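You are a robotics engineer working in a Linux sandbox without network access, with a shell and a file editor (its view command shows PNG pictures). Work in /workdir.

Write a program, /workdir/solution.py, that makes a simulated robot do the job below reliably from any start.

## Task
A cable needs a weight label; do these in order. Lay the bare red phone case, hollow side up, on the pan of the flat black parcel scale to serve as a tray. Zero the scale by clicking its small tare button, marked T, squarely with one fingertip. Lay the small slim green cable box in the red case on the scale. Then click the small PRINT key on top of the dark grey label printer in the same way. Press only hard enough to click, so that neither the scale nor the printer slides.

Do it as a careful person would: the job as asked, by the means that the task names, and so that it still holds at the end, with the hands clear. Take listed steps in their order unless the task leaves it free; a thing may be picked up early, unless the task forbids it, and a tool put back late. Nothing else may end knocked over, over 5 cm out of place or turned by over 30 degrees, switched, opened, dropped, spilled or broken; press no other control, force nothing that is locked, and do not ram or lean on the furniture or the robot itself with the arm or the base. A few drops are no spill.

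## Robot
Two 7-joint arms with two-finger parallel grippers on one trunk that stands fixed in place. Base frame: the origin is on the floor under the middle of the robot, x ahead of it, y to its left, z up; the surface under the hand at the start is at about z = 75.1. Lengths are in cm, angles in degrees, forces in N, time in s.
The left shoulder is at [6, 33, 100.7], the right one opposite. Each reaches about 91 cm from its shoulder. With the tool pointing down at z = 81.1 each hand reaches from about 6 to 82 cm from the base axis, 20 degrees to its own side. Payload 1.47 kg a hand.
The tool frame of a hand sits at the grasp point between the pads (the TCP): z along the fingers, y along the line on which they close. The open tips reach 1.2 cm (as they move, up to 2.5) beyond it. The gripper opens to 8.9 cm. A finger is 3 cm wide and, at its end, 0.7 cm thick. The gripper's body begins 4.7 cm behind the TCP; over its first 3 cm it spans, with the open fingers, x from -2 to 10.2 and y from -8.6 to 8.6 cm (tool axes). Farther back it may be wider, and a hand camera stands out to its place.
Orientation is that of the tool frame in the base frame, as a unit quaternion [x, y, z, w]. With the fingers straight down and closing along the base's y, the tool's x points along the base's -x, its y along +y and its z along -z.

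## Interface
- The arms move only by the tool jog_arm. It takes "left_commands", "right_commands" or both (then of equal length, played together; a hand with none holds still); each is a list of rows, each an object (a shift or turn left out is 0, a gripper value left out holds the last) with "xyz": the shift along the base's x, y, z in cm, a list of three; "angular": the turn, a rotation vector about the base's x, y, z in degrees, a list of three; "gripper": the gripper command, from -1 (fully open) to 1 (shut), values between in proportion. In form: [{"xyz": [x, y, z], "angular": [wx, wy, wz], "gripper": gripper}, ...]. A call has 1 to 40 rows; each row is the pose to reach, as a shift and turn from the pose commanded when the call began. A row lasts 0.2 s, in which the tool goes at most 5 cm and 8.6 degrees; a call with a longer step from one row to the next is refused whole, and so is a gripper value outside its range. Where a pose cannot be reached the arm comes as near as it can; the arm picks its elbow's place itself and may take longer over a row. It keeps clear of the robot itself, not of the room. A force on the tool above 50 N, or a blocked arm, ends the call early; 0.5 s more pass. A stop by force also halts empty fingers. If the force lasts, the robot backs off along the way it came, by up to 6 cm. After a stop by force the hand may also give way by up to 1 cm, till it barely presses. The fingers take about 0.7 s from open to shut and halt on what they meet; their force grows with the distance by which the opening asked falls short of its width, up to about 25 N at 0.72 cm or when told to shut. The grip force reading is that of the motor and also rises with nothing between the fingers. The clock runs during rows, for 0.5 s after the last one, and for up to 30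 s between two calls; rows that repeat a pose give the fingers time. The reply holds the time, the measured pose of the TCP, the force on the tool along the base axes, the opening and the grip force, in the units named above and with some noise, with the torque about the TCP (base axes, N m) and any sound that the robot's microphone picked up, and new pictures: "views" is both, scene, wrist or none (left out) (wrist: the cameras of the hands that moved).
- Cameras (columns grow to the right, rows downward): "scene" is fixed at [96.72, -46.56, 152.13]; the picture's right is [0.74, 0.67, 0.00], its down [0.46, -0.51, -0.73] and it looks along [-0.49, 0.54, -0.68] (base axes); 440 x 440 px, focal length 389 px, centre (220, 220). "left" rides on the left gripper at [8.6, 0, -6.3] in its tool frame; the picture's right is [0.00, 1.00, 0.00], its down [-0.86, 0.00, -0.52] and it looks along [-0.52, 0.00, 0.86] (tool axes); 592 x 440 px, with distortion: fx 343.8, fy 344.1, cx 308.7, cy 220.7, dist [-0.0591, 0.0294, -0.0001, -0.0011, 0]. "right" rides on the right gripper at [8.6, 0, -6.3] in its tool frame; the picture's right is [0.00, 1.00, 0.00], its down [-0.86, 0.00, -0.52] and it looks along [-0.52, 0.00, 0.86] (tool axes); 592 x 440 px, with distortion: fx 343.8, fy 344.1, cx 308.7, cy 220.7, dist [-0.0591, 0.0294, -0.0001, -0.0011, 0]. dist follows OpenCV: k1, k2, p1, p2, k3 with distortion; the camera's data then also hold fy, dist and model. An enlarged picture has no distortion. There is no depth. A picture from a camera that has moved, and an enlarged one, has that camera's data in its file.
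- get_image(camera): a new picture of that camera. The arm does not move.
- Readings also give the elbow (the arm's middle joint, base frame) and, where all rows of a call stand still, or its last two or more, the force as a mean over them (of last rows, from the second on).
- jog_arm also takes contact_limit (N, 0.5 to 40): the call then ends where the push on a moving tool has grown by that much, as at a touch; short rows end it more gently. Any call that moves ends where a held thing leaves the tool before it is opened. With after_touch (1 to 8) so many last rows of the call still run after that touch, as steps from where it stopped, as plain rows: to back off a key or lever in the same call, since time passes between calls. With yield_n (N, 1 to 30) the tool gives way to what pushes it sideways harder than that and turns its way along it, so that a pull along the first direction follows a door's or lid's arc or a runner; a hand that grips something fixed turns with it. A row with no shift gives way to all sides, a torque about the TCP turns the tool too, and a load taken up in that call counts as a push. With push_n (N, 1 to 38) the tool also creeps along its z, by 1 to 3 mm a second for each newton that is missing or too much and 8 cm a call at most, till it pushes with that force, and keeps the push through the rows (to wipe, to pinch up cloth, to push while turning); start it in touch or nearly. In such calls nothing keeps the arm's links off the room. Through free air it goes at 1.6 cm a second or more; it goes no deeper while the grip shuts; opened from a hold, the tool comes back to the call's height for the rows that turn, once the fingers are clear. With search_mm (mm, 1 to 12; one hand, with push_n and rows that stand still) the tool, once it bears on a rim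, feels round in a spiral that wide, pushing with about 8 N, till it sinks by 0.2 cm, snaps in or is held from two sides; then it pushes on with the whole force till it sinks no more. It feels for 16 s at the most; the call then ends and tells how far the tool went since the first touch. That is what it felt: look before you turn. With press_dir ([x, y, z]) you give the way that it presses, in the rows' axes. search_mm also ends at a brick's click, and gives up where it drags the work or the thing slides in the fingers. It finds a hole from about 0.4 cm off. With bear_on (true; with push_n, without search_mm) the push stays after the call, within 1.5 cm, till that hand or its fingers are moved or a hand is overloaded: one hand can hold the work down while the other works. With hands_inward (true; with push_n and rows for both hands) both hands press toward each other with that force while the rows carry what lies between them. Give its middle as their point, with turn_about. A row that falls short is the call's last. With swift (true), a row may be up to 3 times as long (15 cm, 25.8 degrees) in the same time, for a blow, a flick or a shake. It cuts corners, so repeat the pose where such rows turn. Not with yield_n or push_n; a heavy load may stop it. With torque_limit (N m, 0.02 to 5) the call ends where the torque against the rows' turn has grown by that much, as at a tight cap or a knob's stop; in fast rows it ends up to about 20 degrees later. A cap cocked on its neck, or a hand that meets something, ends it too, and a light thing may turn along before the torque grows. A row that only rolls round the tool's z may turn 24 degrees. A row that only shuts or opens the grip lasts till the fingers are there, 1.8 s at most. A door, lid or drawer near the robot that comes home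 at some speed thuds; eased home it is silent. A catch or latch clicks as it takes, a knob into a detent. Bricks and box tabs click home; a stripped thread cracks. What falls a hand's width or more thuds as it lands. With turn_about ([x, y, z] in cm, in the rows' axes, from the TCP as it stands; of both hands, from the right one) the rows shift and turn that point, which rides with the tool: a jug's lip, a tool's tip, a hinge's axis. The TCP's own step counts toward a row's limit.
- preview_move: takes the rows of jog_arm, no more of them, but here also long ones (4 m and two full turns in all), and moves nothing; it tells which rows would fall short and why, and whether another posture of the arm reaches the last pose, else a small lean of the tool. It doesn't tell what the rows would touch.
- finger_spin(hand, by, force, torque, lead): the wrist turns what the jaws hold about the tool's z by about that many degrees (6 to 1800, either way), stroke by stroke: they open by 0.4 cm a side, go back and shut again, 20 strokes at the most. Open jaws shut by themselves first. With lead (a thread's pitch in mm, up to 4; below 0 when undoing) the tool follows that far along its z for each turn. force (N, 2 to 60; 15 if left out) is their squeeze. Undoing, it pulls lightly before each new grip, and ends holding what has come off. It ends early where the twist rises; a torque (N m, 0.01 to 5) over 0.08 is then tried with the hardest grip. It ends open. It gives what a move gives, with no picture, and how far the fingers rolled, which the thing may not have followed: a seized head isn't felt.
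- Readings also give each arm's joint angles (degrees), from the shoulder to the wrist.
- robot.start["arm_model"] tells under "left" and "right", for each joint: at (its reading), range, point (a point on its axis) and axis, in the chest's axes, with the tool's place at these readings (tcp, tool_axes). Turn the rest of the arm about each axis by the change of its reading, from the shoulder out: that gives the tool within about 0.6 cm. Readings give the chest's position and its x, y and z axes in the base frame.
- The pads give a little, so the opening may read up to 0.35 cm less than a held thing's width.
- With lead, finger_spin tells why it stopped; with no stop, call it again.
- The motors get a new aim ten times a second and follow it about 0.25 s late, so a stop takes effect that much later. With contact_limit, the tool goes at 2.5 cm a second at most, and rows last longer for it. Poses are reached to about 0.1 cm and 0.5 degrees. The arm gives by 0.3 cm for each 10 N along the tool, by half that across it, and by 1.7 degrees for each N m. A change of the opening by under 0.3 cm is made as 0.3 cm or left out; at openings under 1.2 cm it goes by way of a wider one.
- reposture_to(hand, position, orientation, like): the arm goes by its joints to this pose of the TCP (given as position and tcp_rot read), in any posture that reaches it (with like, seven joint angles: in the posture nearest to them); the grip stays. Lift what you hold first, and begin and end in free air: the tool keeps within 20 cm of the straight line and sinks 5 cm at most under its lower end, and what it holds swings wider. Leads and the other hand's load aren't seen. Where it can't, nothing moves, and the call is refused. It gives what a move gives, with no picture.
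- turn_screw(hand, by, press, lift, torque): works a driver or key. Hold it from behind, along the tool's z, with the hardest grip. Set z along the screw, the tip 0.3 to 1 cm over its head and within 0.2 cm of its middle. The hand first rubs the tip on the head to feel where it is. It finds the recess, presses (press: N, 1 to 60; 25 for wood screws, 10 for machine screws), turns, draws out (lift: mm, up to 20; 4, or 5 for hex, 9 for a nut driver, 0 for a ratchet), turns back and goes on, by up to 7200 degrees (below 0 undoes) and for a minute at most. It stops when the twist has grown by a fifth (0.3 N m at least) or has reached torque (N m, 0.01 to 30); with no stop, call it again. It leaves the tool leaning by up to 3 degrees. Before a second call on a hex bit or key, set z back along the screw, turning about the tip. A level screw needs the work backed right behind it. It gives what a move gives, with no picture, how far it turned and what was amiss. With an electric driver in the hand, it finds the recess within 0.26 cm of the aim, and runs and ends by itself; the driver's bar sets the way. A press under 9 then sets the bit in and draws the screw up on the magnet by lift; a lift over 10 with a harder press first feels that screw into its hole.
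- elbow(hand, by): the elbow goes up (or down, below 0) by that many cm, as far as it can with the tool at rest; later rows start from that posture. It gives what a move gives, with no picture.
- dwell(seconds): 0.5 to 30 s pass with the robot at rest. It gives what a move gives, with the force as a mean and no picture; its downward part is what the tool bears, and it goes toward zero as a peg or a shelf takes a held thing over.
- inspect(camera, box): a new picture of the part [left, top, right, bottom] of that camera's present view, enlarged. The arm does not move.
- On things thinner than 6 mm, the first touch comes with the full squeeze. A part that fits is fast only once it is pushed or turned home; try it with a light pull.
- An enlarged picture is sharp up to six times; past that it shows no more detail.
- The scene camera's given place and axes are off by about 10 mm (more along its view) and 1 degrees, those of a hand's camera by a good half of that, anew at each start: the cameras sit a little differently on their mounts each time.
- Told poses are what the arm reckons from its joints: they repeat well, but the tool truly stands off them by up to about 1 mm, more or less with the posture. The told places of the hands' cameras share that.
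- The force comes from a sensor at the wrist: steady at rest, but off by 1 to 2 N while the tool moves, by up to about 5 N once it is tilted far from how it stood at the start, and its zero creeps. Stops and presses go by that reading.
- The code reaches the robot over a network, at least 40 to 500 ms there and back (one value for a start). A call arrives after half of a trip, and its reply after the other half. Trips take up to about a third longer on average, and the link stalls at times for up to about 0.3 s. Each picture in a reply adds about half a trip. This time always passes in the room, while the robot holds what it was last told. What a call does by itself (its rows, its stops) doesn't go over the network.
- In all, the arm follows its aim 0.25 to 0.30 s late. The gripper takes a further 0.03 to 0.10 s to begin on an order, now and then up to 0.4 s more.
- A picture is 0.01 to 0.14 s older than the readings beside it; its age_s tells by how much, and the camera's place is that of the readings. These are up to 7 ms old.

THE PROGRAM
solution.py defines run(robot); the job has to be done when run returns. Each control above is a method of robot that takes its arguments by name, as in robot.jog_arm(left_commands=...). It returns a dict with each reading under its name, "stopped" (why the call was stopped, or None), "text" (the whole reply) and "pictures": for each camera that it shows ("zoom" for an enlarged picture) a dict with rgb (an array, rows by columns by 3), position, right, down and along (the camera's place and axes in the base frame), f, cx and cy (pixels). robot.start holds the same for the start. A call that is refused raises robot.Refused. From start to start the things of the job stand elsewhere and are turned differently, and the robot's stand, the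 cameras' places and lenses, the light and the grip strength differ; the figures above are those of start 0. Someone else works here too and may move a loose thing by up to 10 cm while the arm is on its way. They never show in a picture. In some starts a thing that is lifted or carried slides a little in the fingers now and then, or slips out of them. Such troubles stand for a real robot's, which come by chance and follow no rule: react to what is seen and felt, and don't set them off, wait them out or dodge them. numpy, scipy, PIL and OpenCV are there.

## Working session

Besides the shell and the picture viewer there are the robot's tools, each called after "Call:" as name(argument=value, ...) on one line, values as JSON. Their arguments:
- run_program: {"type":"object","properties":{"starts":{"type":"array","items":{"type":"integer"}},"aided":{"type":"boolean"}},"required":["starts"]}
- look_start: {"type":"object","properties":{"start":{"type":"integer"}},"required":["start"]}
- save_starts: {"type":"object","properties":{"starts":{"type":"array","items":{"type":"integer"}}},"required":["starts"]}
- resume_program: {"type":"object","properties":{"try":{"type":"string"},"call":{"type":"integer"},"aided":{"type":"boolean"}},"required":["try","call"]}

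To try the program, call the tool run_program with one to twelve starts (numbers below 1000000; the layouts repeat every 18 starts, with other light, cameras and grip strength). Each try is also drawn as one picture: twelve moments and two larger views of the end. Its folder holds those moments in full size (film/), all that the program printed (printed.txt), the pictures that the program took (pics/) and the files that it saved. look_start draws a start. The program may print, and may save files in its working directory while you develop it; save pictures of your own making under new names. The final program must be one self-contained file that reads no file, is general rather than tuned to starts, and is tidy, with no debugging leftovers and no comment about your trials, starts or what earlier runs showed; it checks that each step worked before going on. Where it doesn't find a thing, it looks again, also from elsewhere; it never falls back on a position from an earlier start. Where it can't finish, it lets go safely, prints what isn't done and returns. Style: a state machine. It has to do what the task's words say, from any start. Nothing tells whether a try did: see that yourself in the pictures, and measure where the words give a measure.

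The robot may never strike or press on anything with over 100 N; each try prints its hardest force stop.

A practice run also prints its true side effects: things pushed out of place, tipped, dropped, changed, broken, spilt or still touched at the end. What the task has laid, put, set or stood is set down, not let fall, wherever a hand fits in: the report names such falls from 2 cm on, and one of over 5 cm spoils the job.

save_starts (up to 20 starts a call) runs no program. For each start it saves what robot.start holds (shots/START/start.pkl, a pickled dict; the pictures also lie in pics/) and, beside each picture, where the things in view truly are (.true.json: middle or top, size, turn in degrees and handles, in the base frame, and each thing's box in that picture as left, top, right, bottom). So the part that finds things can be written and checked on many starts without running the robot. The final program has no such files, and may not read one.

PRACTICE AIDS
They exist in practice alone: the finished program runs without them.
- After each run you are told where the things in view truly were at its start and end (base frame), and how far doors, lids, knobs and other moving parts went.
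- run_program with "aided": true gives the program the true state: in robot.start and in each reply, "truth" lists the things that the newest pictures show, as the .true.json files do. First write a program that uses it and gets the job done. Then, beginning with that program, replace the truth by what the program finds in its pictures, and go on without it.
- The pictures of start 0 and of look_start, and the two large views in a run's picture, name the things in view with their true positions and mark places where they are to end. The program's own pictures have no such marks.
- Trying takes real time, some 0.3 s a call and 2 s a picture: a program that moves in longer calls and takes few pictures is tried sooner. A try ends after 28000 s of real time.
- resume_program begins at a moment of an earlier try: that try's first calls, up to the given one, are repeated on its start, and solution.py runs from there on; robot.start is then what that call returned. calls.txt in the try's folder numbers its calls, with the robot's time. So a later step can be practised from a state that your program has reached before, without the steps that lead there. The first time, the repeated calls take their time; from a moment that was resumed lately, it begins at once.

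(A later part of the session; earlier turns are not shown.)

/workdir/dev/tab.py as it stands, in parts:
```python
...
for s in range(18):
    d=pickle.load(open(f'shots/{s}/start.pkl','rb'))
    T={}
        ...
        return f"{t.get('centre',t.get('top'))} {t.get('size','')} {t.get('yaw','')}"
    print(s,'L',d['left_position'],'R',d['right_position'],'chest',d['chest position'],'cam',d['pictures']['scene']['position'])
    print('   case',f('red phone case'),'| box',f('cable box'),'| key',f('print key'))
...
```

```bash
cd /workdir; cat > dev/mont2.py <<'E'
import pickle,cv2,numpy as np
ims=[]
for s in [1,4,6,9,11,16]:
    d=pickle.load(open(f'shots/{s}/start.pkl','rb'))
    for c in ['right','left']:
        im=d['pictures'][c]['rgb'][...,::-1].copy()
        cv2.putText(im,str(s)+c,(10,30),0,1,(0,0,255),2)
        ims.append(im)
cv2.imwrite(f'dev/w.jpg',np.vstack([np.hstack(ims[i*3:i*3+3]) for i in range(4)]),[1,92])
for s in range(18):
    d=pickle.load(open(f'shots/{s}/start.pkl','rb'))
    from scipy.spatial.transform import Rotation as R
    for c in ['left','right']:
        p=d['pictures'][c]; r=R.from_quat(d[c+'_tcp_rot']).as_matrix()
        print(s,c,p['rgb'].shape,p['f'],p['cx'],p['cy'],p.get('dist'),p.get('model'),(r.T@(p['position']-d[c+'_position'])).round(2),(r.T@p['along']).round(3),d[c+'_tcp_rot'],d[c+'_joint angles'])
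E
python3 dev/mont2.py
```

```text
0 left (440, 592, 3) 343.8 308.7 220.7 [-0.0591  0.0294 -0.0001 -0.0011  0.    ] radial [ 8.66 -0.09 -6.29] [-0.517 -0.001  0.856] [0.0, 1.0, 0.0, 0.0] [72.4, -25.3, -41.0, 117.0, -16.4, 83.0, -143.7]
0 right (440, 592, 3) 343.8 308.7 220.7 [-0.0591  0.0294 -0.0001 -0.0011  0.    ] radial [ 8.6  -0.06 -6.33] [-0.516 -0.001  0.857] [-0.001, 1.0, 0.0, 0.0] [66.2, -19.5, -37.5, 122.2, -12.2, 73.8, -146.3]
1 left (440, 592, 3) 343.8 308.7 220.7 [-0.0591  0.0294 -0.0001 -0.0011  0.    ] radial [ 8.71 -0.09 -6.25] [-0.517 -0.001  0.856] [0.0, 1.0, 0.0, 0.0] [92.3, -40.6, -50.6, 116.1, -30.2, 92.1, -131.7]
1 right (440, 592, 3) 343.8 308.7 220.7 [-0.0591  0.0294 -0.0001 -0.0011  0.    ] radial [ 8.6  -0.02 -6.29] [-0.517 -0.001  0.856] [0.0, 1.0, 0.0, 0.0] [45.2, -14.2, -6.8, 115.9, -1.7, 78.3, -141.0]
2 left (440, 592, 3) 343.8 308.7 220.7 [-0.0591  0.0294 -0.0001 -0.0011  0.    ] radial [ 8.67 -0.11 -6.28] [-0.519 -0.     0.855] [0.0, 1.0, 0.0, 0.0] [72.4, -25.7, -40.7, 116.0, -16.5, 84.3, -143.8]
2 right (440, 592, 3) 343.8 308.7 220.7 [-0.0591  0.0294 -0.0001 -0.0011  0.    ] radial [ 8.59 -0.01 -6.3 ] [-0.519  0.001  0.855] [0.0, 1.0, 0.0, 0.0] [64.0, -32.7, -37.8, 128.7, -19.7, 78.8, -145.2]
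3 left (440, 592, 3) 343.8 308.7 220.7 [-0.0591  0.0294 -0.0001 -0.0011  0.    ] radial [ 8.68 -0.08 -6.26] [-0.518 -0.     0.856] [0.0, 1.0, 0.0, 0.0] [72.8, -23.5, -42.5, 121.4, -16.1, 76.9, -143.6]
3 right (440, 592, 3) 343.8 308.7 220.7 [-0.0591  0.0294 -0.0001 -0.0011  0.    ] radial [ 8.58 -0.03 -6.3 ] [-0.518  0.     0.856] [0.0, 1.0, 0.0, 0.0] [66.4, -16.9, -37.6, 122.5, -10.8, 71.3, -146.5]
4 left (440, 592, 3) 343.8 308.7 220.7 [-0.0591  0.0294 -0.0001 -0.0011  0.    ] radial [ 8.7  -0.09 -6.28] [-0.516  0.     0.857] [0.0, 1.0, 0.0, 0.0] [63.7, -37.7, -35.4, 122.9, -20.8, 89.4, -145.5]
4 right (440, 592, 3) 343.8 308.7 220.7 [-0.0591  0.0294 -0.0001 -0.0011  0.    ] radial [ 8.59 -0.01 -6.31] [-0.516 -0.001  0.856] [-0.001, 1.0, 0.001, 0.0] [3.4, 20.3, 31.4, 84.8, -10.6, 77.9, -144.6]
5 left (440, 592, 3) 343.8 308.7 220.7 [-0.0591  0.0294 -0.0001 -0.0011  0.    ] radial [ 8.72 -0.09 -6.27] [-0.516 -0.     0.857] [0.0, 1.0, 0.0, 0.0] [51.9, -16.1, -24.7, 119.1, -6.9, 75.7, -150.3]
5 right (440, 592, 3) 343.8 308.7 220.7 [-0.0591  0.0294 -0.0001 -0.0011  0.    ] radial [ 8.58 -0.   -6.29] [-0.516 -0.001  0.857] [-0.001, 1.0, 0.0, 0.0] [65.4, -26.3, -37.2, 123.0, -15.9, 78.8, -145.8]
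6 left (440, 592, 3) 343.8 308.7 220.7 [-0.0591  0.0294 -0.0001 -0.0011  0.    ] radial [ 8.69 -0.08 -6.28] [-0.518  0.     0.855] [0.0, 1.0, 0.0, 0.0] [49.2, -13.0, -21.8, 120.0, -5.0, 72.2, -150.5]
6 right (440, 592, 3) 343.8 308.7 220.7 [-0.0591  0.0294 -0.0001 -0.0011  0.    ] radial [ 8.56 -0.02 -6.3 ] [-0.518 -0.001  0.855] [0.0, 1.0, 0.001, 0.0] [65.4, -24.7, -36.9, 121.1, -14.7, 79.3, -146.1]
7 left (440, 592, 3) 343.8 308.7 220.7 [-0.0591  0.0294 -0.0001 -0.0011  0.    ] radial [ 8.69 -0.1  -6.26] [-0.519  0.001  0.855] [0.0, 1.0, 0.0, 0.0] [90.2, -44.9, -52.7, 125.7, -34.3, 86.2, -130.1]
7 right (440, 592, 3) 343.8 308.7 220.7 [-0.0591  0.0294 -0.0001 -0.0011  0.    ] radial [ 8.59 -0.04 -6.31] [-0.519  0.001  0.854] [0.0, 1.0, 0.0, 0.0] [47.6, -15.4, -9.3, 115.7, -2.5, 79.5, -140.9]
8 left (440, 592, 3) 343.8 308.7 220.7 [-0.0591  0.0294 -0.0001 -0.0011  0.    ] radial [ 8.71 -0.09 -6.26] [-0.518 -0.     0.855] [0.0, 1.0, -0.001, -0.001] [92.0, -43.1, -53.3, 123.3, -33.2, 86.5, -130.2]
8 right (440, 592, 3) 343.8 308.7 220.7 [-0.0591  0.0294 -0.0001 -0.0011  0.    ] radial [ 8.57 -0.03 -6.31] [-0.517 -0.001  0.856] [-0.001, 1.0, 0.0, 0.0] [48.0, -9.3, -19.0, 116.5, -3.1, 72.3, -149.8]
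9 left (440, 592, 3) 343.8 308.7 220.7 [-0.0591  0.0294 -0.0001 -0.0011  0.    ] radial [ 8.69 -0.07 -6.3 ] [-0.517  0.     0.856] [0.0, 1.0, 0.0, 0.0] [48.4, -15.8, -10.2, 117.0, -2.8, 78.7, -140.9]
9 right (440, 592, 3) 343.8 308.7 220.7 [-0.0591  0.0294 -0.0001 -0.0011  0.    ] radial [ 8.55 -0.04 -6.26] [-0.518  0.001  0.855] [0.0, 1.0, -0.001, -0.001] [88.3, -35.0, -69.9, 111.2, -32.8, 83.6, -153.4]
10 left (440, 592, 3) 343.8 308.7 220.7 [-0.0591  0.0294 -0.0001 -0.0011  0.    ] radial [ 8.69 -0.07 -6.3 ] [-0.516 -0.002  0.856] [-0.001, 1.0, 0.0, 0.0] [79.1, -43.6, -41.0, 115.9, -27.2, 98.8, -137.5]
10 right (440, 592, 3) 343.8 308.7 220.7 [-0.0591  0.0294 -0.0001 -0.0011  0.    ] radial [ 8.57 -0.03 -6.3 ] [-0.516 -0.002  0.857] [-0.001, 1.0, 0.0, 0.0] [26.6, -4.5, 4.0, 107.7, 0.3, 76.9, -149.6]
11 left (440, 592, 3) 343.8 308.7 220.7 [-0.0591  0.0294 -0.0001 -0.0011  0.    ] radial [ 8.67 -0.1  -6.29] [-0.519  0.002  0.855] [0.001, 1.0, 0.0, 0.0] [-70.7, -28.9, 48.5, 120.8, 21.5, 80.0, 150.0]
11 right (440, 592, 3) 343.8 308.7 220.7 [-0.0591  0.0294 -0.0001 -0.0011  0.    ] radial [ 8.83 -0.03 -6.17] [-0.518  0.     0.855] [0.0, 1.0, 0.0, 0.0] [25.3, 19.3, 16.4, 80.9, -5.4, 80.6, -138.2]
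12 left (440, 592, 3) 343.8 308.7 220.7 [-0.0591  0.0294 -0.0001 -0.0011  0.    ] radial [ 8.68 -0.09 -6.29] [-0.517 -0.001  0.856] [0.0, 1.0, 0.0, 0.0] [45.5, -37.4, -25.1, 125.2, -14.9, 89.5, -154.7]
12 right (440, 592, 3) 343.8 308.7 220.7 [-0.0591  0.0294 -0.0001 -0.0011  0.    ] radial [ 8.57 -0.05 -6.3 ] [-0.518 -0.001  0.856] [0.0, 1.0, 0.0, 0.0] [26.5, -3.9, 4.3, 112.6, 0.3, 71.3, -149.4]
13 left (440, 592, 3) 343.8 308.7 220.7 [-0.0591  0.0294 -0.0001 -0.0011  0.    ] radial [ 8.69 -0.07 -6.3 ] [-0.517 -0.     0.856] [0.0, 1.0, 0.001, 0.001] [-43.4, -28.5, 31.8, 126.6, 14.8, 78.5, 162.2]
13 right (440, 592, 3) 343.8 308.7 220.7 [-0.0591  0.0294 -0.0001 -0.0011  0.    ] radial [ 8.58 -0.03 -6.28] [-0.518  0.001  0.855] [0.001, 1.0, 0.001, 0.0] [52.9, -17.5, -14.5, 110.3, -4.2, 86.6, -140.6]
14 left (440, 592, 3) 343.8 308.7 220.7 [-0.0591  0.0294 -0.0001 -0.0011  0.    ] radial [ 8.68 -0.09 -6.28] [-0.519  0.     0.855] [0.0, 1.0, 0.0, 0.0] [25.0, -1.3, 7.8, 106.8, 0.2, 74.5, -147.3]
14 right (440, 592, 3) 343.8 308.7 220.7 [-0.0591  0.0294 -0.0001 -0.0011  0.    ] radial [ 8.58 -0.03 -6.3 ] [-0.519  0.001  0.855] [0.0, 1.0, 0.0, 0.0] [76.4, -53.6, -44.3, 122.3, -34.8, 99.7, -140.4]
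15 left (440, 592, 3) 343.8 308.7 220.7 [-0.0591  0.0294 -0.0001 -0.0011  0.    ] radial [ 8.71 -0.09 -6.29] [-0.516 -0.001  0.856] [0.0, 1.0, 0.0, 0.0] [68.9, -36.8, -38.0, 120.1, -21.7, 90.4, -143.3]
15 right (440, 592, 3) 343.8 308.7 220.7 [-0.0591  0.0294 -0.0001 -0.0011  0.    ] radial [ 8.59 -0.02 -6.26] [-0.516 -0.001  0.856] [0.0, 1.0, 0.0, 0.0] [56.7, -22.7, -19.0, 118.9, -7.3, 82.7, -140.0]
16 left (440, 592, 3) 343.8 308.7 220.7 [-0.0591  0.0294 -0.0001 -0.0011  0.    ] radial [ 8.68 -0.09 -6.3 ] [-0.518 -0.     0.855] [0.0, 1.0, 0.0, 0.0] [90.8, -44.9, -64.4, 104.4, -39.9, 96.8, -150.7]
16 right (440, 592, 3) 343.8 308.7 220.7 [-0.0591  0.0294 -0.0001 -0.0011  0.    ] radial [ 8.57 -0.03 -6.3 ] [-0.519 -0.     0.855] [0.001, 1.0, 0.0, 0.0] [42.0, -13.2, -3.4, 115.1, -0.9, 78.0, -141.1]
17 left (440, 592, 3) 343.8 308.7 220.7 [-0.0591  0.0294 -0.0001 -0.0011  0.    ] radial [ 8.7  -0.08 -6.28] [-0.517 -0.001  0.856] [0.0, 1.0, 0.0, 0.0] [56.1, -22.5, -29.7, 121.1, -11.1, 78.8, -149.5]
17 right (440, 592, 3) 343.8 308.7 220.7 [-0.0591  0.0294 -0.0001 -0.0011  0.    ] radial [ 8.58 -0.07 -6.31] [-0.517  0.001  0.856] [0.001, 1.0, 0.0, 0.0] [92.9, -36.5, -52.0, 114.5, -27.9, 89.9, -132.9]
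```

View /workdir/dev/w.jpg

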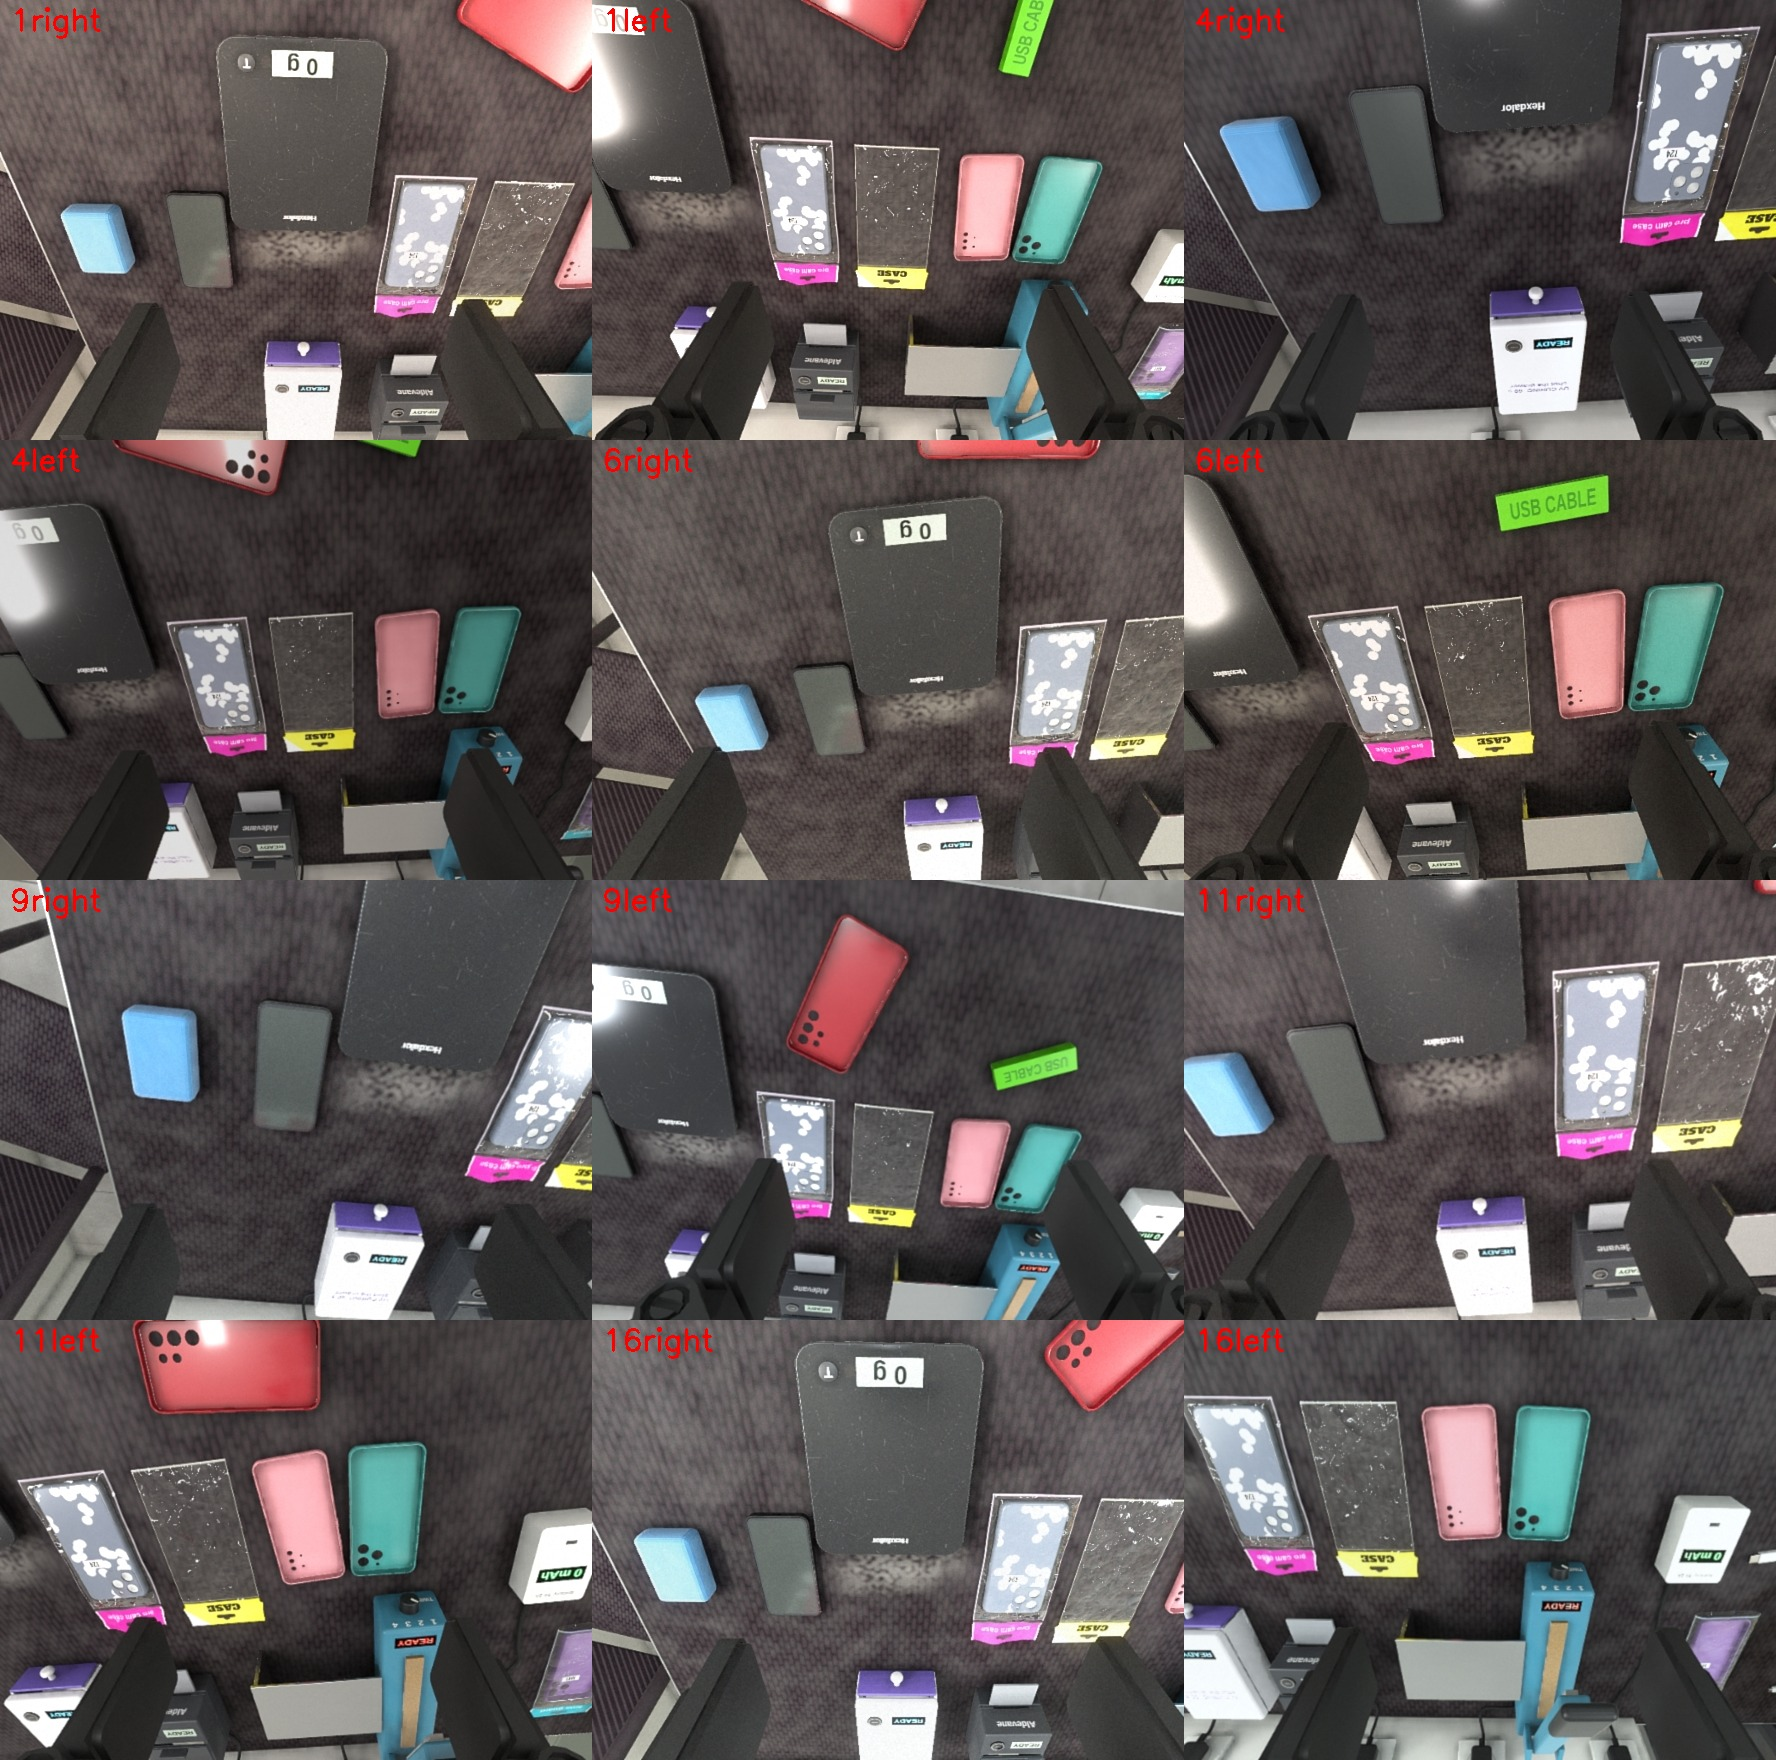

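```bash
cd /workdir; cat > dev/kin.py <<'E'
import pickle,json,numpy as np
from scipy.spatial.transform import Rotation as Rot
def fk(m,q,chest):
    R=np.eye(3);t=np.zeros(3);P=[];A=[]
    for p,a,q0,qi in zip(np.array(m['point']),np.array(m['axis']),m['at'],q):
        P.append(R@p+t+chest);A.append(R@a)
        r=Rot.from_rotvec(a/np.linalg.norm(a)*np.radians(qi-q0)).as_matrix()
        t=t+R@(p-r@p);R=R@r
    return R@m['tcp']+t+chest,R@np.array(m['tool_axes']).T,np.array(P),np.array(A)
if __name__=='__main__':
    np.set_printoptions(precision=2,suppress=True)
    d=pickle.load(open('shots/0/start.pkl','rb'))
    for h in ['left','right']:
        m=d['arm_model'][h]
        for q in [[0]*7,[0,0,0,90,0,90,0],[20,20,0,90,0,90,30],[0,0,0,0,0,90,0],[0,0,0,23,0,90,0]]:
            p,R,P,A=fk(m,q,np.array(d['chest position']))
            print(h,q,p,'x',R[:,0],'z',R[:,2],'E',P[3],'W',P[5],np.linalg.norm(P[5]-P[0]))
    for s in range(18):
        T={t['name']:t for t in json.load(open(f'shots/{s}/pics/000_scene.true.json'))['things']}
        k=np.array(T['print key']['handles'][0])
        S=np.array([6,33*np.sign(k[1]),100.7]);v=k-S;h=np.hypot(*v[:2])
        out=[]
        for L,u in [(27.2,7.6),(27.2,6.8),(25.9,12.0)]:
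            for th in range(0,90):
                t=np.radians(th)
                if np.hypot(h-L*np.sin(t)-u*np.cos(t),v[2]+L*np.cos(t)-u*np.sin(t))<64.4:break
            out.append(th)
        print(s,round(h,1),out)
E
python3 dev/kin.py; cat shots/*/pics/*.true.json | grep -o '"name": "[^"]*"' | sort | uniq -c
```

```text
left [0, 0, 0, 0, 0, 0, 0] [ -4.1   32.99 188.92] x [-1. -0.  0.] z [0. 0. 1.] E [ 11.26  33.   129.99] W [  3.51  33.   164.24] 63.596454065849876
left [0, 0, 0, 90, 0, 90, 0] [ 53.11  32.99 113.05] x [ 1.  0. -0.] z [-0.  0. -1.] E [ 11.26  33.   129.99] W [ 45.5   33.   137.74] 54.15653881571974
left [20, 20, 0, 90, 0, 90, 30] [51.58 16.41 96.19] x [ 0.94  0.19 -0.3 ] z [-0.32  0.12 -0.94] E [ 20.06  27.88 126.43] W [ 52.79  15.97 121.99] 54.15653881571974
left [0, 0, 0, 0, 0, 90, 0] [ 28.2   32.99 171.85] x [0. 0. 1.] z [ 1.  0. -0.] E [ 11.26  33.   129.99] W [  3.51  33.   164.24] 63.596454065849876
left [0, 0, 0, 23, 0, 90, 0] [ 43.21  32.99 161.9 ] x [0.39 0.   0.92] z [ 0.92  0.   -0.39] E [ 11.26  33.   129.99] W [ 17.51  33.   164.54] 64.88041495459134
right [0, 0, 0, 0, 0, 0, 0] [ -4.08 -32.99 188.92] x [-1.  0.  0.] z [0. 0. 1.] E [ 11.26 -33.   129.99] W [  3.51 -33.   164.24] 63.602566393557765
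right [0, 0, 0, 90, 0, 90, 0] [ 53.1  -33.   113.05] x [ 1. -0. -0.] z [-0.  0. -1.] E [ 11.26 -33.   129.99] W [ 45.51 -33.   137.73] 54.15702740991918
right [20, 20, 0, 90, 0, 90, 30] [ 51.56 -16.41  96.2 ] x [ 0.94 -0.19 -0.3 ] z [-0.32 -0.12 -0.94] E [ 20.06 -27.88 126.43] W [ 52.79 -15.97 121.99] 54.157027409919195
right [0, 0, 0, 0, 0, 90, 0] [ 28.19 -32.99 171.83] x [0. 0. 1.] z [ 1. -0. -0.] E [ 11.26 -33.   129.99] W [  3.51 -33.   164.24] 63.602566393557765
right [0, 0, 0, 23, 0, 90, 0] [ 43.2  -32.99 161.89] x [0.39 0.   0.92] z [ 0.92 -0.   -0.39] E [ 11.26 -33.   129.99] W [ 17.51 -33.   164.55] 64.8852827832652
0 89.0 [46, 48, 36]
1 81.9 [24, 25, 14]
2 87.2 [39, 41, 28]
3 83.6 [28, 30, 18]
4 80.4 [20, 22, 10]
5 87.8 [41, 43, 31]
6 86.1 [35, 37, 25]
7 83.9 [29, 31, 19]
8 84.2 [29, 31, 20]
9 85.8 [34, 36, 24]
10 87.3 [39, 41, 29]
11 80.9 [21, 23, 12]
12 84.3 [30, 32, 20]
13 81.2 [22, 24, 12]
14 83.6 [28, 30, 18]
15 82.9 [26, 28, 16]
16 81.0 [21, 23, 12]
17 83.1 [27, 29, 17]
    159 "name": "bare phone case"
     54 "name": "cable box"
      3 "name": "curing lamp drawer"
     18 "name": "curing lamp start key"
      3 "name": "curing lamp"
     54 "name": "customer phone"
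      3 "name": "desk charger"
     51 "name": "empty yellow-topped sleeve"
     54 "name": "packed phone case"
     54 "name": "parcel scale pan"
     45 "name": "parcel scale tare button"
     54 "name": "parcel scale"
     54 "name": "print key"
     54 "name": "red phone case"
     54 "name": "screen glass"
      9 "name": "sealer arm"
     27 "name": "sealer time dial"
     45 "name": "sponge"
```

```bash
cd /workdir; cat > dev/base.py <<'E'
import pickle, numpy as np, cv2
from scipy.spatial.transform import Rotation as Rot
DOWN=np.diag([-1.,1,-1])
def Rz(a): return Rot.from_euler('z',a,degrees=True).as_matrix()
def Ry(a): return Rot.from_euler('y',a,degrees=True).as_matrix()
def tool(yaw=0,lean=0,roll=0): return Rz(yaw)@Ry(-lean)@DOWN@Rz(roll)
class X:
    def __init__(s,robot):
        s.r=robot; s.last=robot.start; s.log=[('start',robot.start)]
    def pose(s,h): return np.array(s.last[h+'_position']),Rot.from_quat(s.last[h+'_tcp_rot']).as_matrix()
    def move(s,h,p=None,R=None,g=None,step=4.5,tag='',hold=0,**kw):
        p0,R0=s.pose(h)
        d=np.zeros(3) if p is None else np.array(p,float)-p0
        w=np.zeros(3) if R is None else Rot.from_matrix(R@R0.T).as_rotvec(degrees=True)
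        n=min(40,max(1,int(np.ceil(max(np.linalg.norm(d)/step,np.linalg.norm(w)/8)))))
        rows=[{'xyz':list(d*(i+1)/n),'angular':list(w*(i+1)/n)} for i in range(n)]
        rows+=[rows[-1]]*hold
        if g is not None:
            for r in rows: r['gripper']=g
        s.last=s.r.jog_arm(**{h+'_commands':rows},**kw)
        l=s.last
        print(tag,h,'t',l['t'],'want',p,'got',l[h+'_position'],'q',l[h+'_joint angles'],'F',l[h+'_wrist_force'],'w',l[h+'_gripper_width'],l[h+'_gripper_force'],'stop',l['stopped'],{k:v for k,v in l.items() if k not in s.r.start})
        if l.get('pictures'): s.log.append((tag,l))
        return l
    def zoom(s,c,box,tag=''):
        l=s.r.inspect(camera=c,box=box); s.log.append((tag,l)); return l
    def save(s): pickle.dump(s.log,open('log.pkl','wb'))
def proj(pic,P):
    v=np.array(P)-pic['position']; z=v@pic['along']
    return np.array([pic['cx']+pic['f']*(v@pic['right'])/z,pic['cy']+pic['f']*(v@pic['down'])/z])
def box(c,r): return [int(c[0]-r),int(c[1]-r),int(c[0]+r),int(c[1]+r)]
E
cat dev/base.py > solution.py; cat >> solution.py <<'E'
def run(robot):
    x=X(robot)
    try:
        T={t['name']:t for t in (robot.start['truth']['things'] if isinstance(robot.start['truth'],dict) else robot.start['truth'])}
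        l=x.zoom('scene',box(proj(robot.start['pictures']['scene'],robot.start['left_position']),45),'fingers')
        print(l['text']); print({k:v for k,v in l['pictures']['zoom'].items() if k!='rgb'},l['pictures']['zoom']['rgb'].shape, list(l))
        l=robot.preview_move(left_commands=[{'xyz':[0,0,0],'angular':[0,0,a]} for a in range(-20,-200,-20)]); print(l)
        l=robot.preview_move(left_commands=[{'xyz':[0,0,0],'angular':[0,0,a]} for a in range(20,360,20)]); print(l['text'])
        l=robot.preview_move(right_commands=[{'xyz':[0,0,0],'angular':[0,0,a]} for a in range(20,200,20)]); print(l['text'])
        l=robot.preview_move(right_commands=[{'xyz':[60,0,0]}]); print(l['text'])
        b=np.array(T['parcel scale tare button']['handles'][0])
        l=x.move('right',b+[4,4,10],tool(0,-10),views='wrist',tag='scale'); print(l['text'])
        x.zoom('right',box(proj(l['pictures']['right'],b+[0,3,0]),100),'T')
        l=x.move('right',b+[0,4.8,3],tool(0,0),views='wrist',tag='overT')
        l=x.move('right',[35,-35,95],tool(0,0))
        l=x.move('left',[30,15,108],tool(0,-25),views='wrist',tag='survey')
        k=np.array(T['print key']['handles'][0])
        az=np.degrees(np.arctan2(k[1]-33,k[0]-6))
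        l=x.move('left',[62,10,105],tool(az,70),views='wrist',tag='wall')
        l=x.move('left',k+Rz(az)@[-12,0,8],tool(az,15),views='both',tag='printer')
        x.zoom('left',box(proj(l['pictures']['left'],k+[0,2,0]),90),'key')
        l=x.move('left',k+Rz(az)@[-4,0,6],tool(az,42),views='both',tag='printer2')
        l=x.move('left',k+Rz(az)@[-1.8,0,3.8],tool(az,47),g=1,hold=3,views='both',tag='printer3')
        x.zoom('scene',box(proj(l['pictures']['scene'],k),45),'key')
        l=x.move('left',k+Rz(az)@[-12,0,12],tool(az,30))
        l=x.move('left',[35,32,90],tool(20,0))
        l=x.move('left',[35,32,80],tool(20,0))
        for g in [1,0.6,0.2,-0.2,-0.6,-0.8,-1]:
            l=x.move('left',[35,32,79],None,g=g,hold=3,tag='g%s'%g)
            l=x.move('left',[35,32,75],None,step=0.12,contact_limit=2,tag='touch')
        print(l['text'])
        l=x.move('left',[35,32,90],None)
        l=x.move('left',[35,5,100],tool(0,0),g=0.5)
        l=x.move('right',[35,-10,103],tool(60,50),views='wrist',tag='fing')
    finally: x.save()
E
```

```text
(no output)
```

Call:
run_program(starts=[0], aided=true)

```text
start 0: the program ran to its end; ended at 72 s after 36 calls; force stops 0; side effects: none; picture: runs/002_start0/film.png
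truly, at the start (base frame, cm): bare phone case middle [33.0, 12.7, 75.6], turned -147.0 degrees; parcel scale pan top [48.4, -11.5, 76.9], turned -96.0 degrees; parcel scale tare button middle [37.4, -15.8, 77.0], slid to -0.0 (shut 0.0, open 0.2); cable box middle [47.2, 13.3, 76.0], turned -18.0 degrees; red phone case top [33.0, 12.7, 75.3], turned -147.0 degrees; print key middle [88.8, 0.3, 83.3], slid to -0.0 (shut 0.0, open 0.2); parcel scale middle [46.6, -11.3, 76.0], turned -96.0 degrees; screen glass middle [59.1, -25.8, 76.1], turned -96.0 degrees; customer phone middle [59.1, -25.8, 75.5], turned -96.0 degrees; sponge middle [56.6, -38.6, 76.7]; packed phone case middle [63.6, 3.4, 75.7], turned -96.0 degrees; empty yellow-topped sleeve middle [64.7, 16.3, 75.2]; bare phone case middle [63.7, 29.0, 75.6], turned -92.0 degrees; bare phone case middle [64.7, 38.5, 75.6], turned -98.0 degrees
truly, at the end (base frame, cm): bare phone case middle [33.0, 12.7, 75.6], turned -147.0 degrees; parcel scale pan top [48.4, -11.5, 76.9], turned -96.0 degrees; parcel scale tare button middle [37.4, -15.8, 77.0], slid to -0.0 (shut 0.0, open 0.2); cable box middle [47.2, 13.3, 76.0], turned -18.0 degrees; red phone case top [33.0, 12.7, 75.3], turned -147.0 degrees; print key middle [88.8, 0.3, 83.3], slid to -0.0 (shut 0.0, open 0.2); parcel scale middle [46.6, -11.3, 76.0], turned -96.0 degrees; packed phone case middle [63.6, 3.4, 75.7], turned -96.0 degrees; screen glass middle [59.1, -25.8, 76.1], turned -96.0 degrees; customer phone middle [59.1, -25.8, 75.5], turned -96.0 degrees; empty yellow-topped sleeve middle [64.7, 16.3, 75.2]; sponge middle [56.6, -38.6, 76.7]; bare phone case middle [63.7, 29.0, 75.6], turned -92.0 degrees
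truly, parts that move: parcel scale tare button slides from 0 (shut) to 2 (open) mm: -0 at the start, -0 to -0 on the way, -0 at the end; print key slides from 0 (shut) to 2 (open) mm: -0 at the start, -0 to -0 on the way, -0 at the end; curing lamp start key slides from 0 (shut) to 2 (open) mm: -0 at the start, -0 to -0 on the way, -0 at the end; label printer lid turns from 0 (shut) to 105 (open) degrees: -0 at the start, -0 to -0 on the way, -0 at the end; curing lamp drawer slides from 0 (shut) to 175 (open) mm: 0 at the start, 0 to 0 on the way, 0 at the end
's line, as far along as the tool got"}
g-1 left t 59.9 want [35, 32, 79] got [34.97, 32.04, 79.01] q [-112.7, 35.1, 104.7, 161.2, -54.1, 43.2, -120.0] F [-0.2, -0.1, -0.1] w 8.88 0.0 stop None {'left_mean force': [-0.32, -0.01, 0.36], 'right_mean force': [-0.05, -0.31, -0.77], "left joints allow a turn about the tool's z of": [60.0, -330.0]}
touch left t 65.3 want [35, 32, 75] got [35.02, 32.0, 76.32] q [-104.3, 28.6, 94.2, 161.2, -56.4, 34.8, -118.8] F [-0.4, -0.2, 0.1] w 8.88 0.1 stop stopped in row 24 (left hand): the force on the tool changed by as much as was asked; the commanded pose now lies on the row's line, as far along as the tool got {"left joints allow a turn about the tool's z of": [60.0, -330.0], 'stopped in row 24 (left hand)': "the force on the tool changed by as much as was asked; the commanded pose now lies on the row's line, as far along as the tool got"}
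t: 65.3
left_position: [35.02, 32.0, 76.32]
left_tcp_rot: [-0.172, 0.985, -0.001, 0.0]
left_wrist_force: [-0.4, -0.2, 0.1]
left_wrist_torque: [0.03, -0.06, 0.01]
left_gripper_width: 8.88
left_gripper_force: 0.1
left_joint angles: [-104.3, 28.6, 94.2, 161.2, -56.4, 34.8, -118.8]
left_elbow: [7.69, 47.61, 126.59]
right_position: [35.02, -34.97, 95.05]
right_tcp_rot: [0.001, 1.0, -0.003, 0.002]
right_wrist_force: [-0.1, -0.1, -0.6]
right_wrist_torque: [0.02, -0.01, 0.0]
right_gripper_width: 8.88
right_gripper_force: 0.0
right_joint angles: [44.2, -47.7, -40.3, 149.6, -30.4, 72.8, -155.6]
right_elbow: [-5.18, -48.7, 123.41]
left joints allow a turn about the tool's z of: [60.0, -330.0]
chest position: [-0.0, -0.0, 100.69]
chest axes: [[1.0, 0.0, 0.0], [0.0, 1.0, 0.0], [0.0, 0.0, 1.0]]
stopped in row 24 (left hand): the force on the tool changed by as much as was asked; the commanded pose now lies on the row's line, as far along as the tool got
 left t 66.9 want [35, 32, 90] got [34.96, 31.99, 90.03] q [-122.1, 51.2, 128.0, 154.6, -41.2, 68.7, -123.5] F [-0.2, 0.1, -0.3] w 8.88 0.1 stop None {"left joints allow a turn about the tool's z of": [70.0, -330.0]}
 left t 69.6 want [35, 5, 100] got [35.01, 5.08, 99.97] q [-84.8, 20.5, 134.6, 125.5, -15.3, 70.0, -122.9] F [-0.2, 0.3, 0.0] w 2.21 0.0 stop None {"left joints allow a turn about the tool's z of": [90.0, -310.0]}
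fing right t 72.1 want [35, -10, 103] got [34.93, -10.0, 103.04] q [81.6, -76.4, -54.1, 163.3, -62.2, 37.2, -166.7] F [-2.4, -2.1, -4.4] w 8.88 0.1 stop None {"right joints allow a turn about the tool's z of": [360.0, -10.0]}
```

```bash
cd /workdir; ls runs/002_start0 runs/002_start0/pics; cut -c1-420 runs/002_start0/printed.txt | sed 's/the force on the tool changed by as much.*//' | head -80
```

```text
runs/002_start0:
calls.txt
film
film.png
log.pkl
pics
printed.txt
solution.py

runs/002_start0/pics:
000_left.json
000_left.png
000_right.json
000_right.png
000_scene.json
000_scene.png
001_zoom.json
001_zoom.png
006_right.json
006_right.png
007_zoom.json
007_zoom.png
008_right.json
008_right.png
011_left.json
011_left.png
012_left.json
012_left.png
014_left.json
014_left.png
014_scene.json
014_scene.png
015_zoom.json
015_zoom.png
016_left.json
016_left.png
016_scene.json
016_scene.png
017_left.json
017_left.png
017_scene.json
017_scene.png
018_zoom.json
018_zoom.png
046_right.json
046_right.png
4.89 times; it has an f, cx and cy of its own
{'position': array([ 96.72, -46.56, 152.13]), 'right': array([0.7415, 0.671 , 0.    ]), 'down': array([ 0.459 , -0.5072, -0.7294]), 'along': array([-0.4894,  0.5409, -0.684 ]), 'f': 1902.0, 'cx': 146.7, 'cy': 748.0, 'age_s': 0.089} (440, 440, 3) ['stopped', 'text', '4.89 times; it has an f, cx and cy of its own', 'truth', 'pictures']
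{'stopped': None, 'text': "left hand would fall short: row 5, 6, 7, 8, 9 (row 5: the arm would meet the robot's body; short by 0.0 cm and 14.0 degrees; another posture of the arm reaches the last pose)", 'left hand would fall short': "row 5, 6, 7, 8, 9 (row 5: the arm would meet the robot's body; short by 0.0 cm and 14.0 degrees; another posture of the arm reaches the last pose)", 'truth': [{'name': 'bare phone case'
every row is in reach
right hand would fall short: row 5, 6, 7, 8, 9 (row 5: joint 7 at its end (1 is at the shoulder); short by 0.0 cm and 16.0 degrees; another posture of the arm reaches the last pose)
right hand would fall short: row 1 (row 1: the arm is stretched; short by 32.0 cm and 0.0 degrees; no clear posture reaches the last pose from here)
scale right t 1.9 want [ 41.4 -11.8  87.1] got [41.34, -11.81, 87.05] q [68.7, 4.0, -40.5, 128.8, 8.8, 57.4, -157.5] F [0.3, -0.3, -0.2] w 8.88 0.0 stop None {"right joints allow a turn about the tool's z of": [360.0, -10.0]}
t: 1.9
left_position: [42.12, 19.18, 107.4]
left_tcp_rot: [0.0, 1.0, 0.0, 0.0]
left_wrist_force: [0.0, -0.1, 0.0]
left_wrist_torque: [0.02, 0.01, 0.01]
left_gripper_width: 8.88
left_gripper_force: 0.0
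left_joint angles: [72.4, -25.4, -41.0, 117.0, -16.4, 83.0, -143.7]
left_elbow: [6.59, 42.6, 128.91]
right_position: [41.34, -11.81, 87.05]
right_tcp_rot: [-0.002, 0.996, 0.001, -0.088]
right_wrist_force: [0.3, -0.3, -0.2]
right_wrist_torque: [0.03, 0.06, -0.01]
right_gripper_width: 8.88
right_gripper_force: 0.0
right_joint angles: [68.7, 4.0, -40.5, 128.8, 8.8, 57.4, -157.5]
right_elbow: [11.4, -28.61, 129.71]
right joints allow a turn about the tool's z of: [360.0, -10.0]
chest position: [-0.0, -0.0, 100.69]
chest axes: [[1.0, 0.0, 0.0], [0.0, 1.0, 0.0], [0.0, 0.0, 1.0]]
overT right t 3.1 want [ 37.4 -11.   80.1] got [37.41, -11.03, 80.15] q [71.6, 2.1, -36.4, 146.5, 2.7, 31.8, -147.0] F [0.3, -0.3, -0.2] w 8.88 0.1 stop None {"right joints allow a turn about the tool's z of": [320.0, -30.0]}
 right t 5.2 want [35, -35, 95] got [35.0, -34.99, 95.05] q [44.2, -47.9, -40.3, 149.7, -30.5, 72.8, -155.6] F [-0.1, 0.0, -0.6] w 8.88 0.0 stop None {"right joints allow a turn about the tool's z of": [360.0, -60.0]}
survey left t 6.6 want [30, 15, 108] got [29.98, 15.07, 108.05] q [75.3, -22.7, -39.1, 114.8, 2.1, 102.4, -138.8] F [0.7, 0.8, 1.9] w 8.88 0.1 stop None {"left joints allow a turn about the tool's z of": [120.0, -330.0]}
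wall left t 10.9 want [62, 10, 105] got [61.97, 9.97, 104.95] q [29.1, 1.6, -7.1, 116.6, -174.4, 8.3, -5.5] F [1.6, -0.2, -0.5] w 8.88 0.0 stop None {"left joints allow a turn about the tool's z of": [170.0, -180.0]}
printer left t 16.4 want [77.63886438  4.70783979 91.5       ] got [77.62, 4.7, 91.42] q [9.6, 69.7, 49.8, 29.2, -47.8, 75.9, -170.0] F [-0.2, -0.4, -1.1] w 8.88 0.1 stop None {"left joints allow a turn about the tool's z of": [0.0, -350.0]}
printer2 left t 18.0 want [85.07962146  1.76927993 89.5       ] got [85.12, 1.8, 89.64] q [1.6, 71.8, 48.8, 46.8, -64.7, 36.0, -154.8] F [0.1, -0.3, -0.6] w 8.88 0.0 stop None {"left joints allow a turn about the tool's z of": [20.0, -360.0]}
printer3 left t 19.4 want [87.12582966  0.96117597 87.3       ] got [87.18, 0.94, 87.25] q [6.3, 80.1, 48.0, 35.7, -65.1, 30.3, -158.4] F [0.4, -0.2, -0.9] w 0.0 19.5 stop None {'left_mean force': [0.72, -0.37, -0.72], 'right_mean force': [0.28, 0.11, -0.4], "left joints allow a turn about the tool's z of": [10.0, -360.0]}
 left t 21.0 want [77.63886438  4.70783979 95.5       ] got [77.59, 4.66, 95.61] q [-9.8, 55.4, 56.0, 66.8, -57.1, 50.9, -154.6] F [-0.5, 0.0, -0.2] w 0.0 19.5 stop None {"left joints allow a turn about the tool's z of": [20.0, -360.0]}
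 left t 24.8 want [35, 32, 90] got [35.0, 32.0, 89.87] q [-123.1, 49.7, 128.6, 154.7, -40.1, 67.6, -124.0] F [0.2, 0.3, 0.1] w 0.0 19.4 stop None {"left joints allow a turn about the tool's z of": [70.0, -330.0]}
 left t 25.9 want [35, 32, 80] got [35.1, 32.02, 80.04] q [-115.6, 35.3, 108.8, 160.9, -50.6, 44.7, -122.1] F [0.1, 0.1, 0.0] w 0.0 19.5 stop None {"left joints allow a turn about the tool's z of": [60.0, -330.0]}
g1 left t 27.3 want [35, 32, 79] got [35.0, 31.99, 79.02] q [-113.8, 33.3, 105.9, 161.4, -51.9, 41.7, -121.6] F [0.2, 0.3, 0.1] w 0.0 19.4 stop None {'left_mean force': [0.07, 0.11, 0.05], 'right_mean force': [-0.49, -0.42, -0.2], "left joints allow a turn about the tool's z of": [60.0, -330.0]}
touch left t 30.8 want [35, 32, 75] got [34.98, 31.96, 77.51] q [-109.6, 29.8, 100.4, 161.5, -53.4, 37.1, -120.8] F [-0.3, -0.1, 0.5] w 0.0 19.8 stop stopped in row 15 (left hand): 
g0.6 left t 32.9 want [35, 32, 79] got [34.88, 32.04, 78.96] q [-113.9, 33.7, 105.8, 161.6, -52.5, 41.9, -121.3] F [0.0, 0.3, -0.1] w 1.79 0.2 stop None {'left_mean force': [-0.15, 0.12, 0.14], 'right_mean force': [-0.05, 0.08, -0.08], "left joints allow a turn about the tool's z of": [60.0, -330.0]}
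touch left t 36.3 want [35, 32, 75] got [34.97, 31.99, 77.61] q [-109.8, 30.5, 100.6, 161.5, -53.8, 37.8, -120.6] F [-0.1, 0.1, 0.1] w 1.79 0.0 stop stopped in row 14 (left hand): 
g0.2 left t 37.7 want [35, 32, 79] got [35.01, 32.09, 79.0] q [-113.5, 33.9, 105.4, 161.3, -52.7, 42.2, -121.2] F [-0.1, 0.2, -0.3] w 3.61 0.2 stop None {'left_mean force': [-0.27, 0.1, 0.02], 'right_mean force': [-0.3, -0.11, -0.13], "left joints allow a turn about the tool's z of": [60.0, -330.0]}
touch left t 41.2 want [35, 32, 75] got [35.0, 31.99, 77.56] q [-109.3, 30.6, 100.0, 161.4, -54.2, 37.8, -120.2] F [-0.1, -0.1, 0.3] w 3.61 0.0 stop stopped in row 15 (left hand): 
g-0.2 left t 42.5 want [35, 32, 79] got [34.97, 32.01, 78.98] q [-113.3, 34.2, 105.2, 161.3, -53.1, 42.4, -120.8] F [-0.3, 0.2, -0.3] w 5.29 0.0 stop None {'left_mean force': [-0.32, 0.1, -0.05], 'right_mean force': [-0.43, -0.3, -0.55], "left joints allow a turn about the tool's z of": [60.0, -330.0]}
touch left t 46.4 want [35, 32, 75] got [35.06, 31.95, 77.33] q [-108.1, 30.3, 98.8, 161.2, -54.7, 37.4, -119.8] F [0.0, -0.2, 0.8] w 5.29 0.1 stop stopped in row 16 (left hand): 
g-0.6 left t 47.7 want [35, 32, 79] got [34.96, 32.04, 78.94] q [-113.1, 34.5, 104.9, 161.3, -53.5, 42.6, -120.5] F [-0.1, 0.0, 0.0] w 7.08 0.0 stop None {'left_mean force': [-0.19, -0.1, 0.23], 'right_mean force': [-0.38, -0.14, -0.26], "left joints allow a turn about the tool's z of": [60.0, -330.0]}
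touch left t 52.1 want [35, 32, 75] got [35.03, 32.03, 76.93] q [-106.8, 29.9, 97.1, 161.2, -55.6, 36.6, -119.3] F [-0.3, 0.0, -0.1] w 7.08 0.0 stop stopped in row 19 (left hand): 
g-0.8 left t 53.5 want [35, 32, 79] got [34.98, 31.97, 78.99] q [-112.9, 34.8, 104.9, 161.2, -53.7, 43.0, -120.2] F [-0.2, 0.1, 0.0] w 8.0 0.1 stop None {'left_mean force': [-0.49, 0.25, 0.03], 'right_mean force': [0.14, 0.04, -0.48], "left joints allow a turn about the tool's z of": [60.0, -330.0]}
touch left t 58.5 want [35, 32, 75] got [34.98, 32.0, 76.65] q [-105.7, 29.7, 95.8, 161.3, -56.4, 36.1, -118.7] F [0.0, 0.3, 0.5] w 8.0 0.8 stop stopped in row 22 (left hand): 
g-1 left t 59.9 want [35, 32, 79] got [34.97, 32.04, 79.01] q [-112.7, 35.1, 104.7, 161.2, -54.1, 43.2, -120.0] F [-0.2, -0.1, -0.1] w 8.88 0.0 stop None {'left_mean force': [-0.32, -0.01, 0.36], 'right_mean force': [-0.05, -0.31, -0.77], "left joints allow a turn about the tool's z of": [60.0, -330.0]}
touch left t 65.3 want [35, 32, 75] got [35.02, 32.0, 76.32] q [-104.3, 28.6, 94.2, 161.2, -56.4, 34.8, -118.8] F [-0.4, -0.2, 0.1] w 8.88 0.1 stop stopped in row 24 (left hand): 
t: 65.3
left_position: [35.02, 32.0, 76.32]
left_tcp_rot: [-0.172, 0.985, -0.001, 0.0]
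left_wrist_force: [-0.4, -0.2, 0.1]
left_wrist_torque: [0.03, -0.06, 0.01]
left_gripper_width: 8.88
left_gripper_force: 0.1
left_joint angles: [-104.3, 28.6, 94.2, 161.2, -56.4, 34.8, -118.8]
left_elbow: [7.69, 47.61, 126.59]
right_position: [35.02, -34.97, 95.05]
right_tcp_rot: [0.001, 1.0, -0.003, 0.002]
right_wrist_force: [-0.1, -0.1, -0.6]
right_wrist_torque: [0.02, -0.01, 0.0]
right_gripper_width: 8.88
right_gripper_force: 0.0
right_joint angles: [44.2, -47.7, -40.3, 149.6, -30.4, 72.8, -155.6]
right_elbow: [-5.18, -48.7, 123.41]
left joints allow a turn about the tool's z of: [60.0, -330.0]
chest position: [-0.0, -0.0, 100.69]
chest axes: [[1.0, 0.0, 0.0], [0.0, 1.0, 0.0], [0.0, 0.0, 1.0]]
stopped in row 24 (left hand): 
 left t 66.9 want [35, 32, 90] got [34.96, 31.99, 90.03] q [-122.1, 51.2, 128.0, 154.6, -41.2, 68.7, -123.5] F [-0.2, 0.1, -0.3] w 8.88 0.1 stop None {"left joints allow a turn about the tool's z of": [70.0, -330.0]}
 left t 69.6 want [35, 5, 100] got [35.01, 5.08, 99.97] q [-84.8, 20.5, 134.6, 125.5, -15.3, 70.0, -122.9] F [-0.2, 0.3, 0.0] w 2.21 0.0 stop None {"left joints allow a turn about the tool's z of": [90.0, -310.0]}
fing right t 72.1 want [35, -10, 103] got [34.93, -10.0, 103.04] q [81.6, -76.4, -54.1, 163.3, -62.2, 37.2, -166.7] F [-2.4, -2.1, -4.4] w 8.88 0.1 stop None {"right joints allow a turn about the tool's z of": [360.0, -10.0]}
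```

```bash
cd /workdir; cat > dev/sheet.py <<'E'
import sys,cv2,glob,numpy as np,os
def sheet(files,out,cols=3,W=592,H=440):
    ims=[]
    for f in files:
        im=cv2.imread(f) if isinstance(f,str) else f
        k=min(W/im.shape[1],H/im.shape[0]); im=cv2.resize(im,None,fx=k,fy=k,interpolation=cv2.INTER_AREA)[:H,:W]
        c=np.zeros((H,W,3),np.uint8); c[:im.shape[0],:im.shape[1]]=im
        if isinstance(f,str): cv2.putText(c,os.path.basename(f)[:-4],(5,18),0,0.55,(0,255,255),1)
        ims.append(c)
    while len(ims)%cols: ims.append(ims[0]*0)
    cv2.imwrite(out,np.vstack([np.hstack(ims[i:i+cols]) for i in range(0,len(ims),cols)]),[1,90])
if __name__=='__main__':
    cols=int(sys.argv[1]); W=min(592,1800//cols)
    sheet(sys.argv[2:],'dev/s.jpg',cols,W,W*440//592)
E
python3 dev/sheet.py 4 runs/002_start0/pics/*.png
```

```text
(no output)
```

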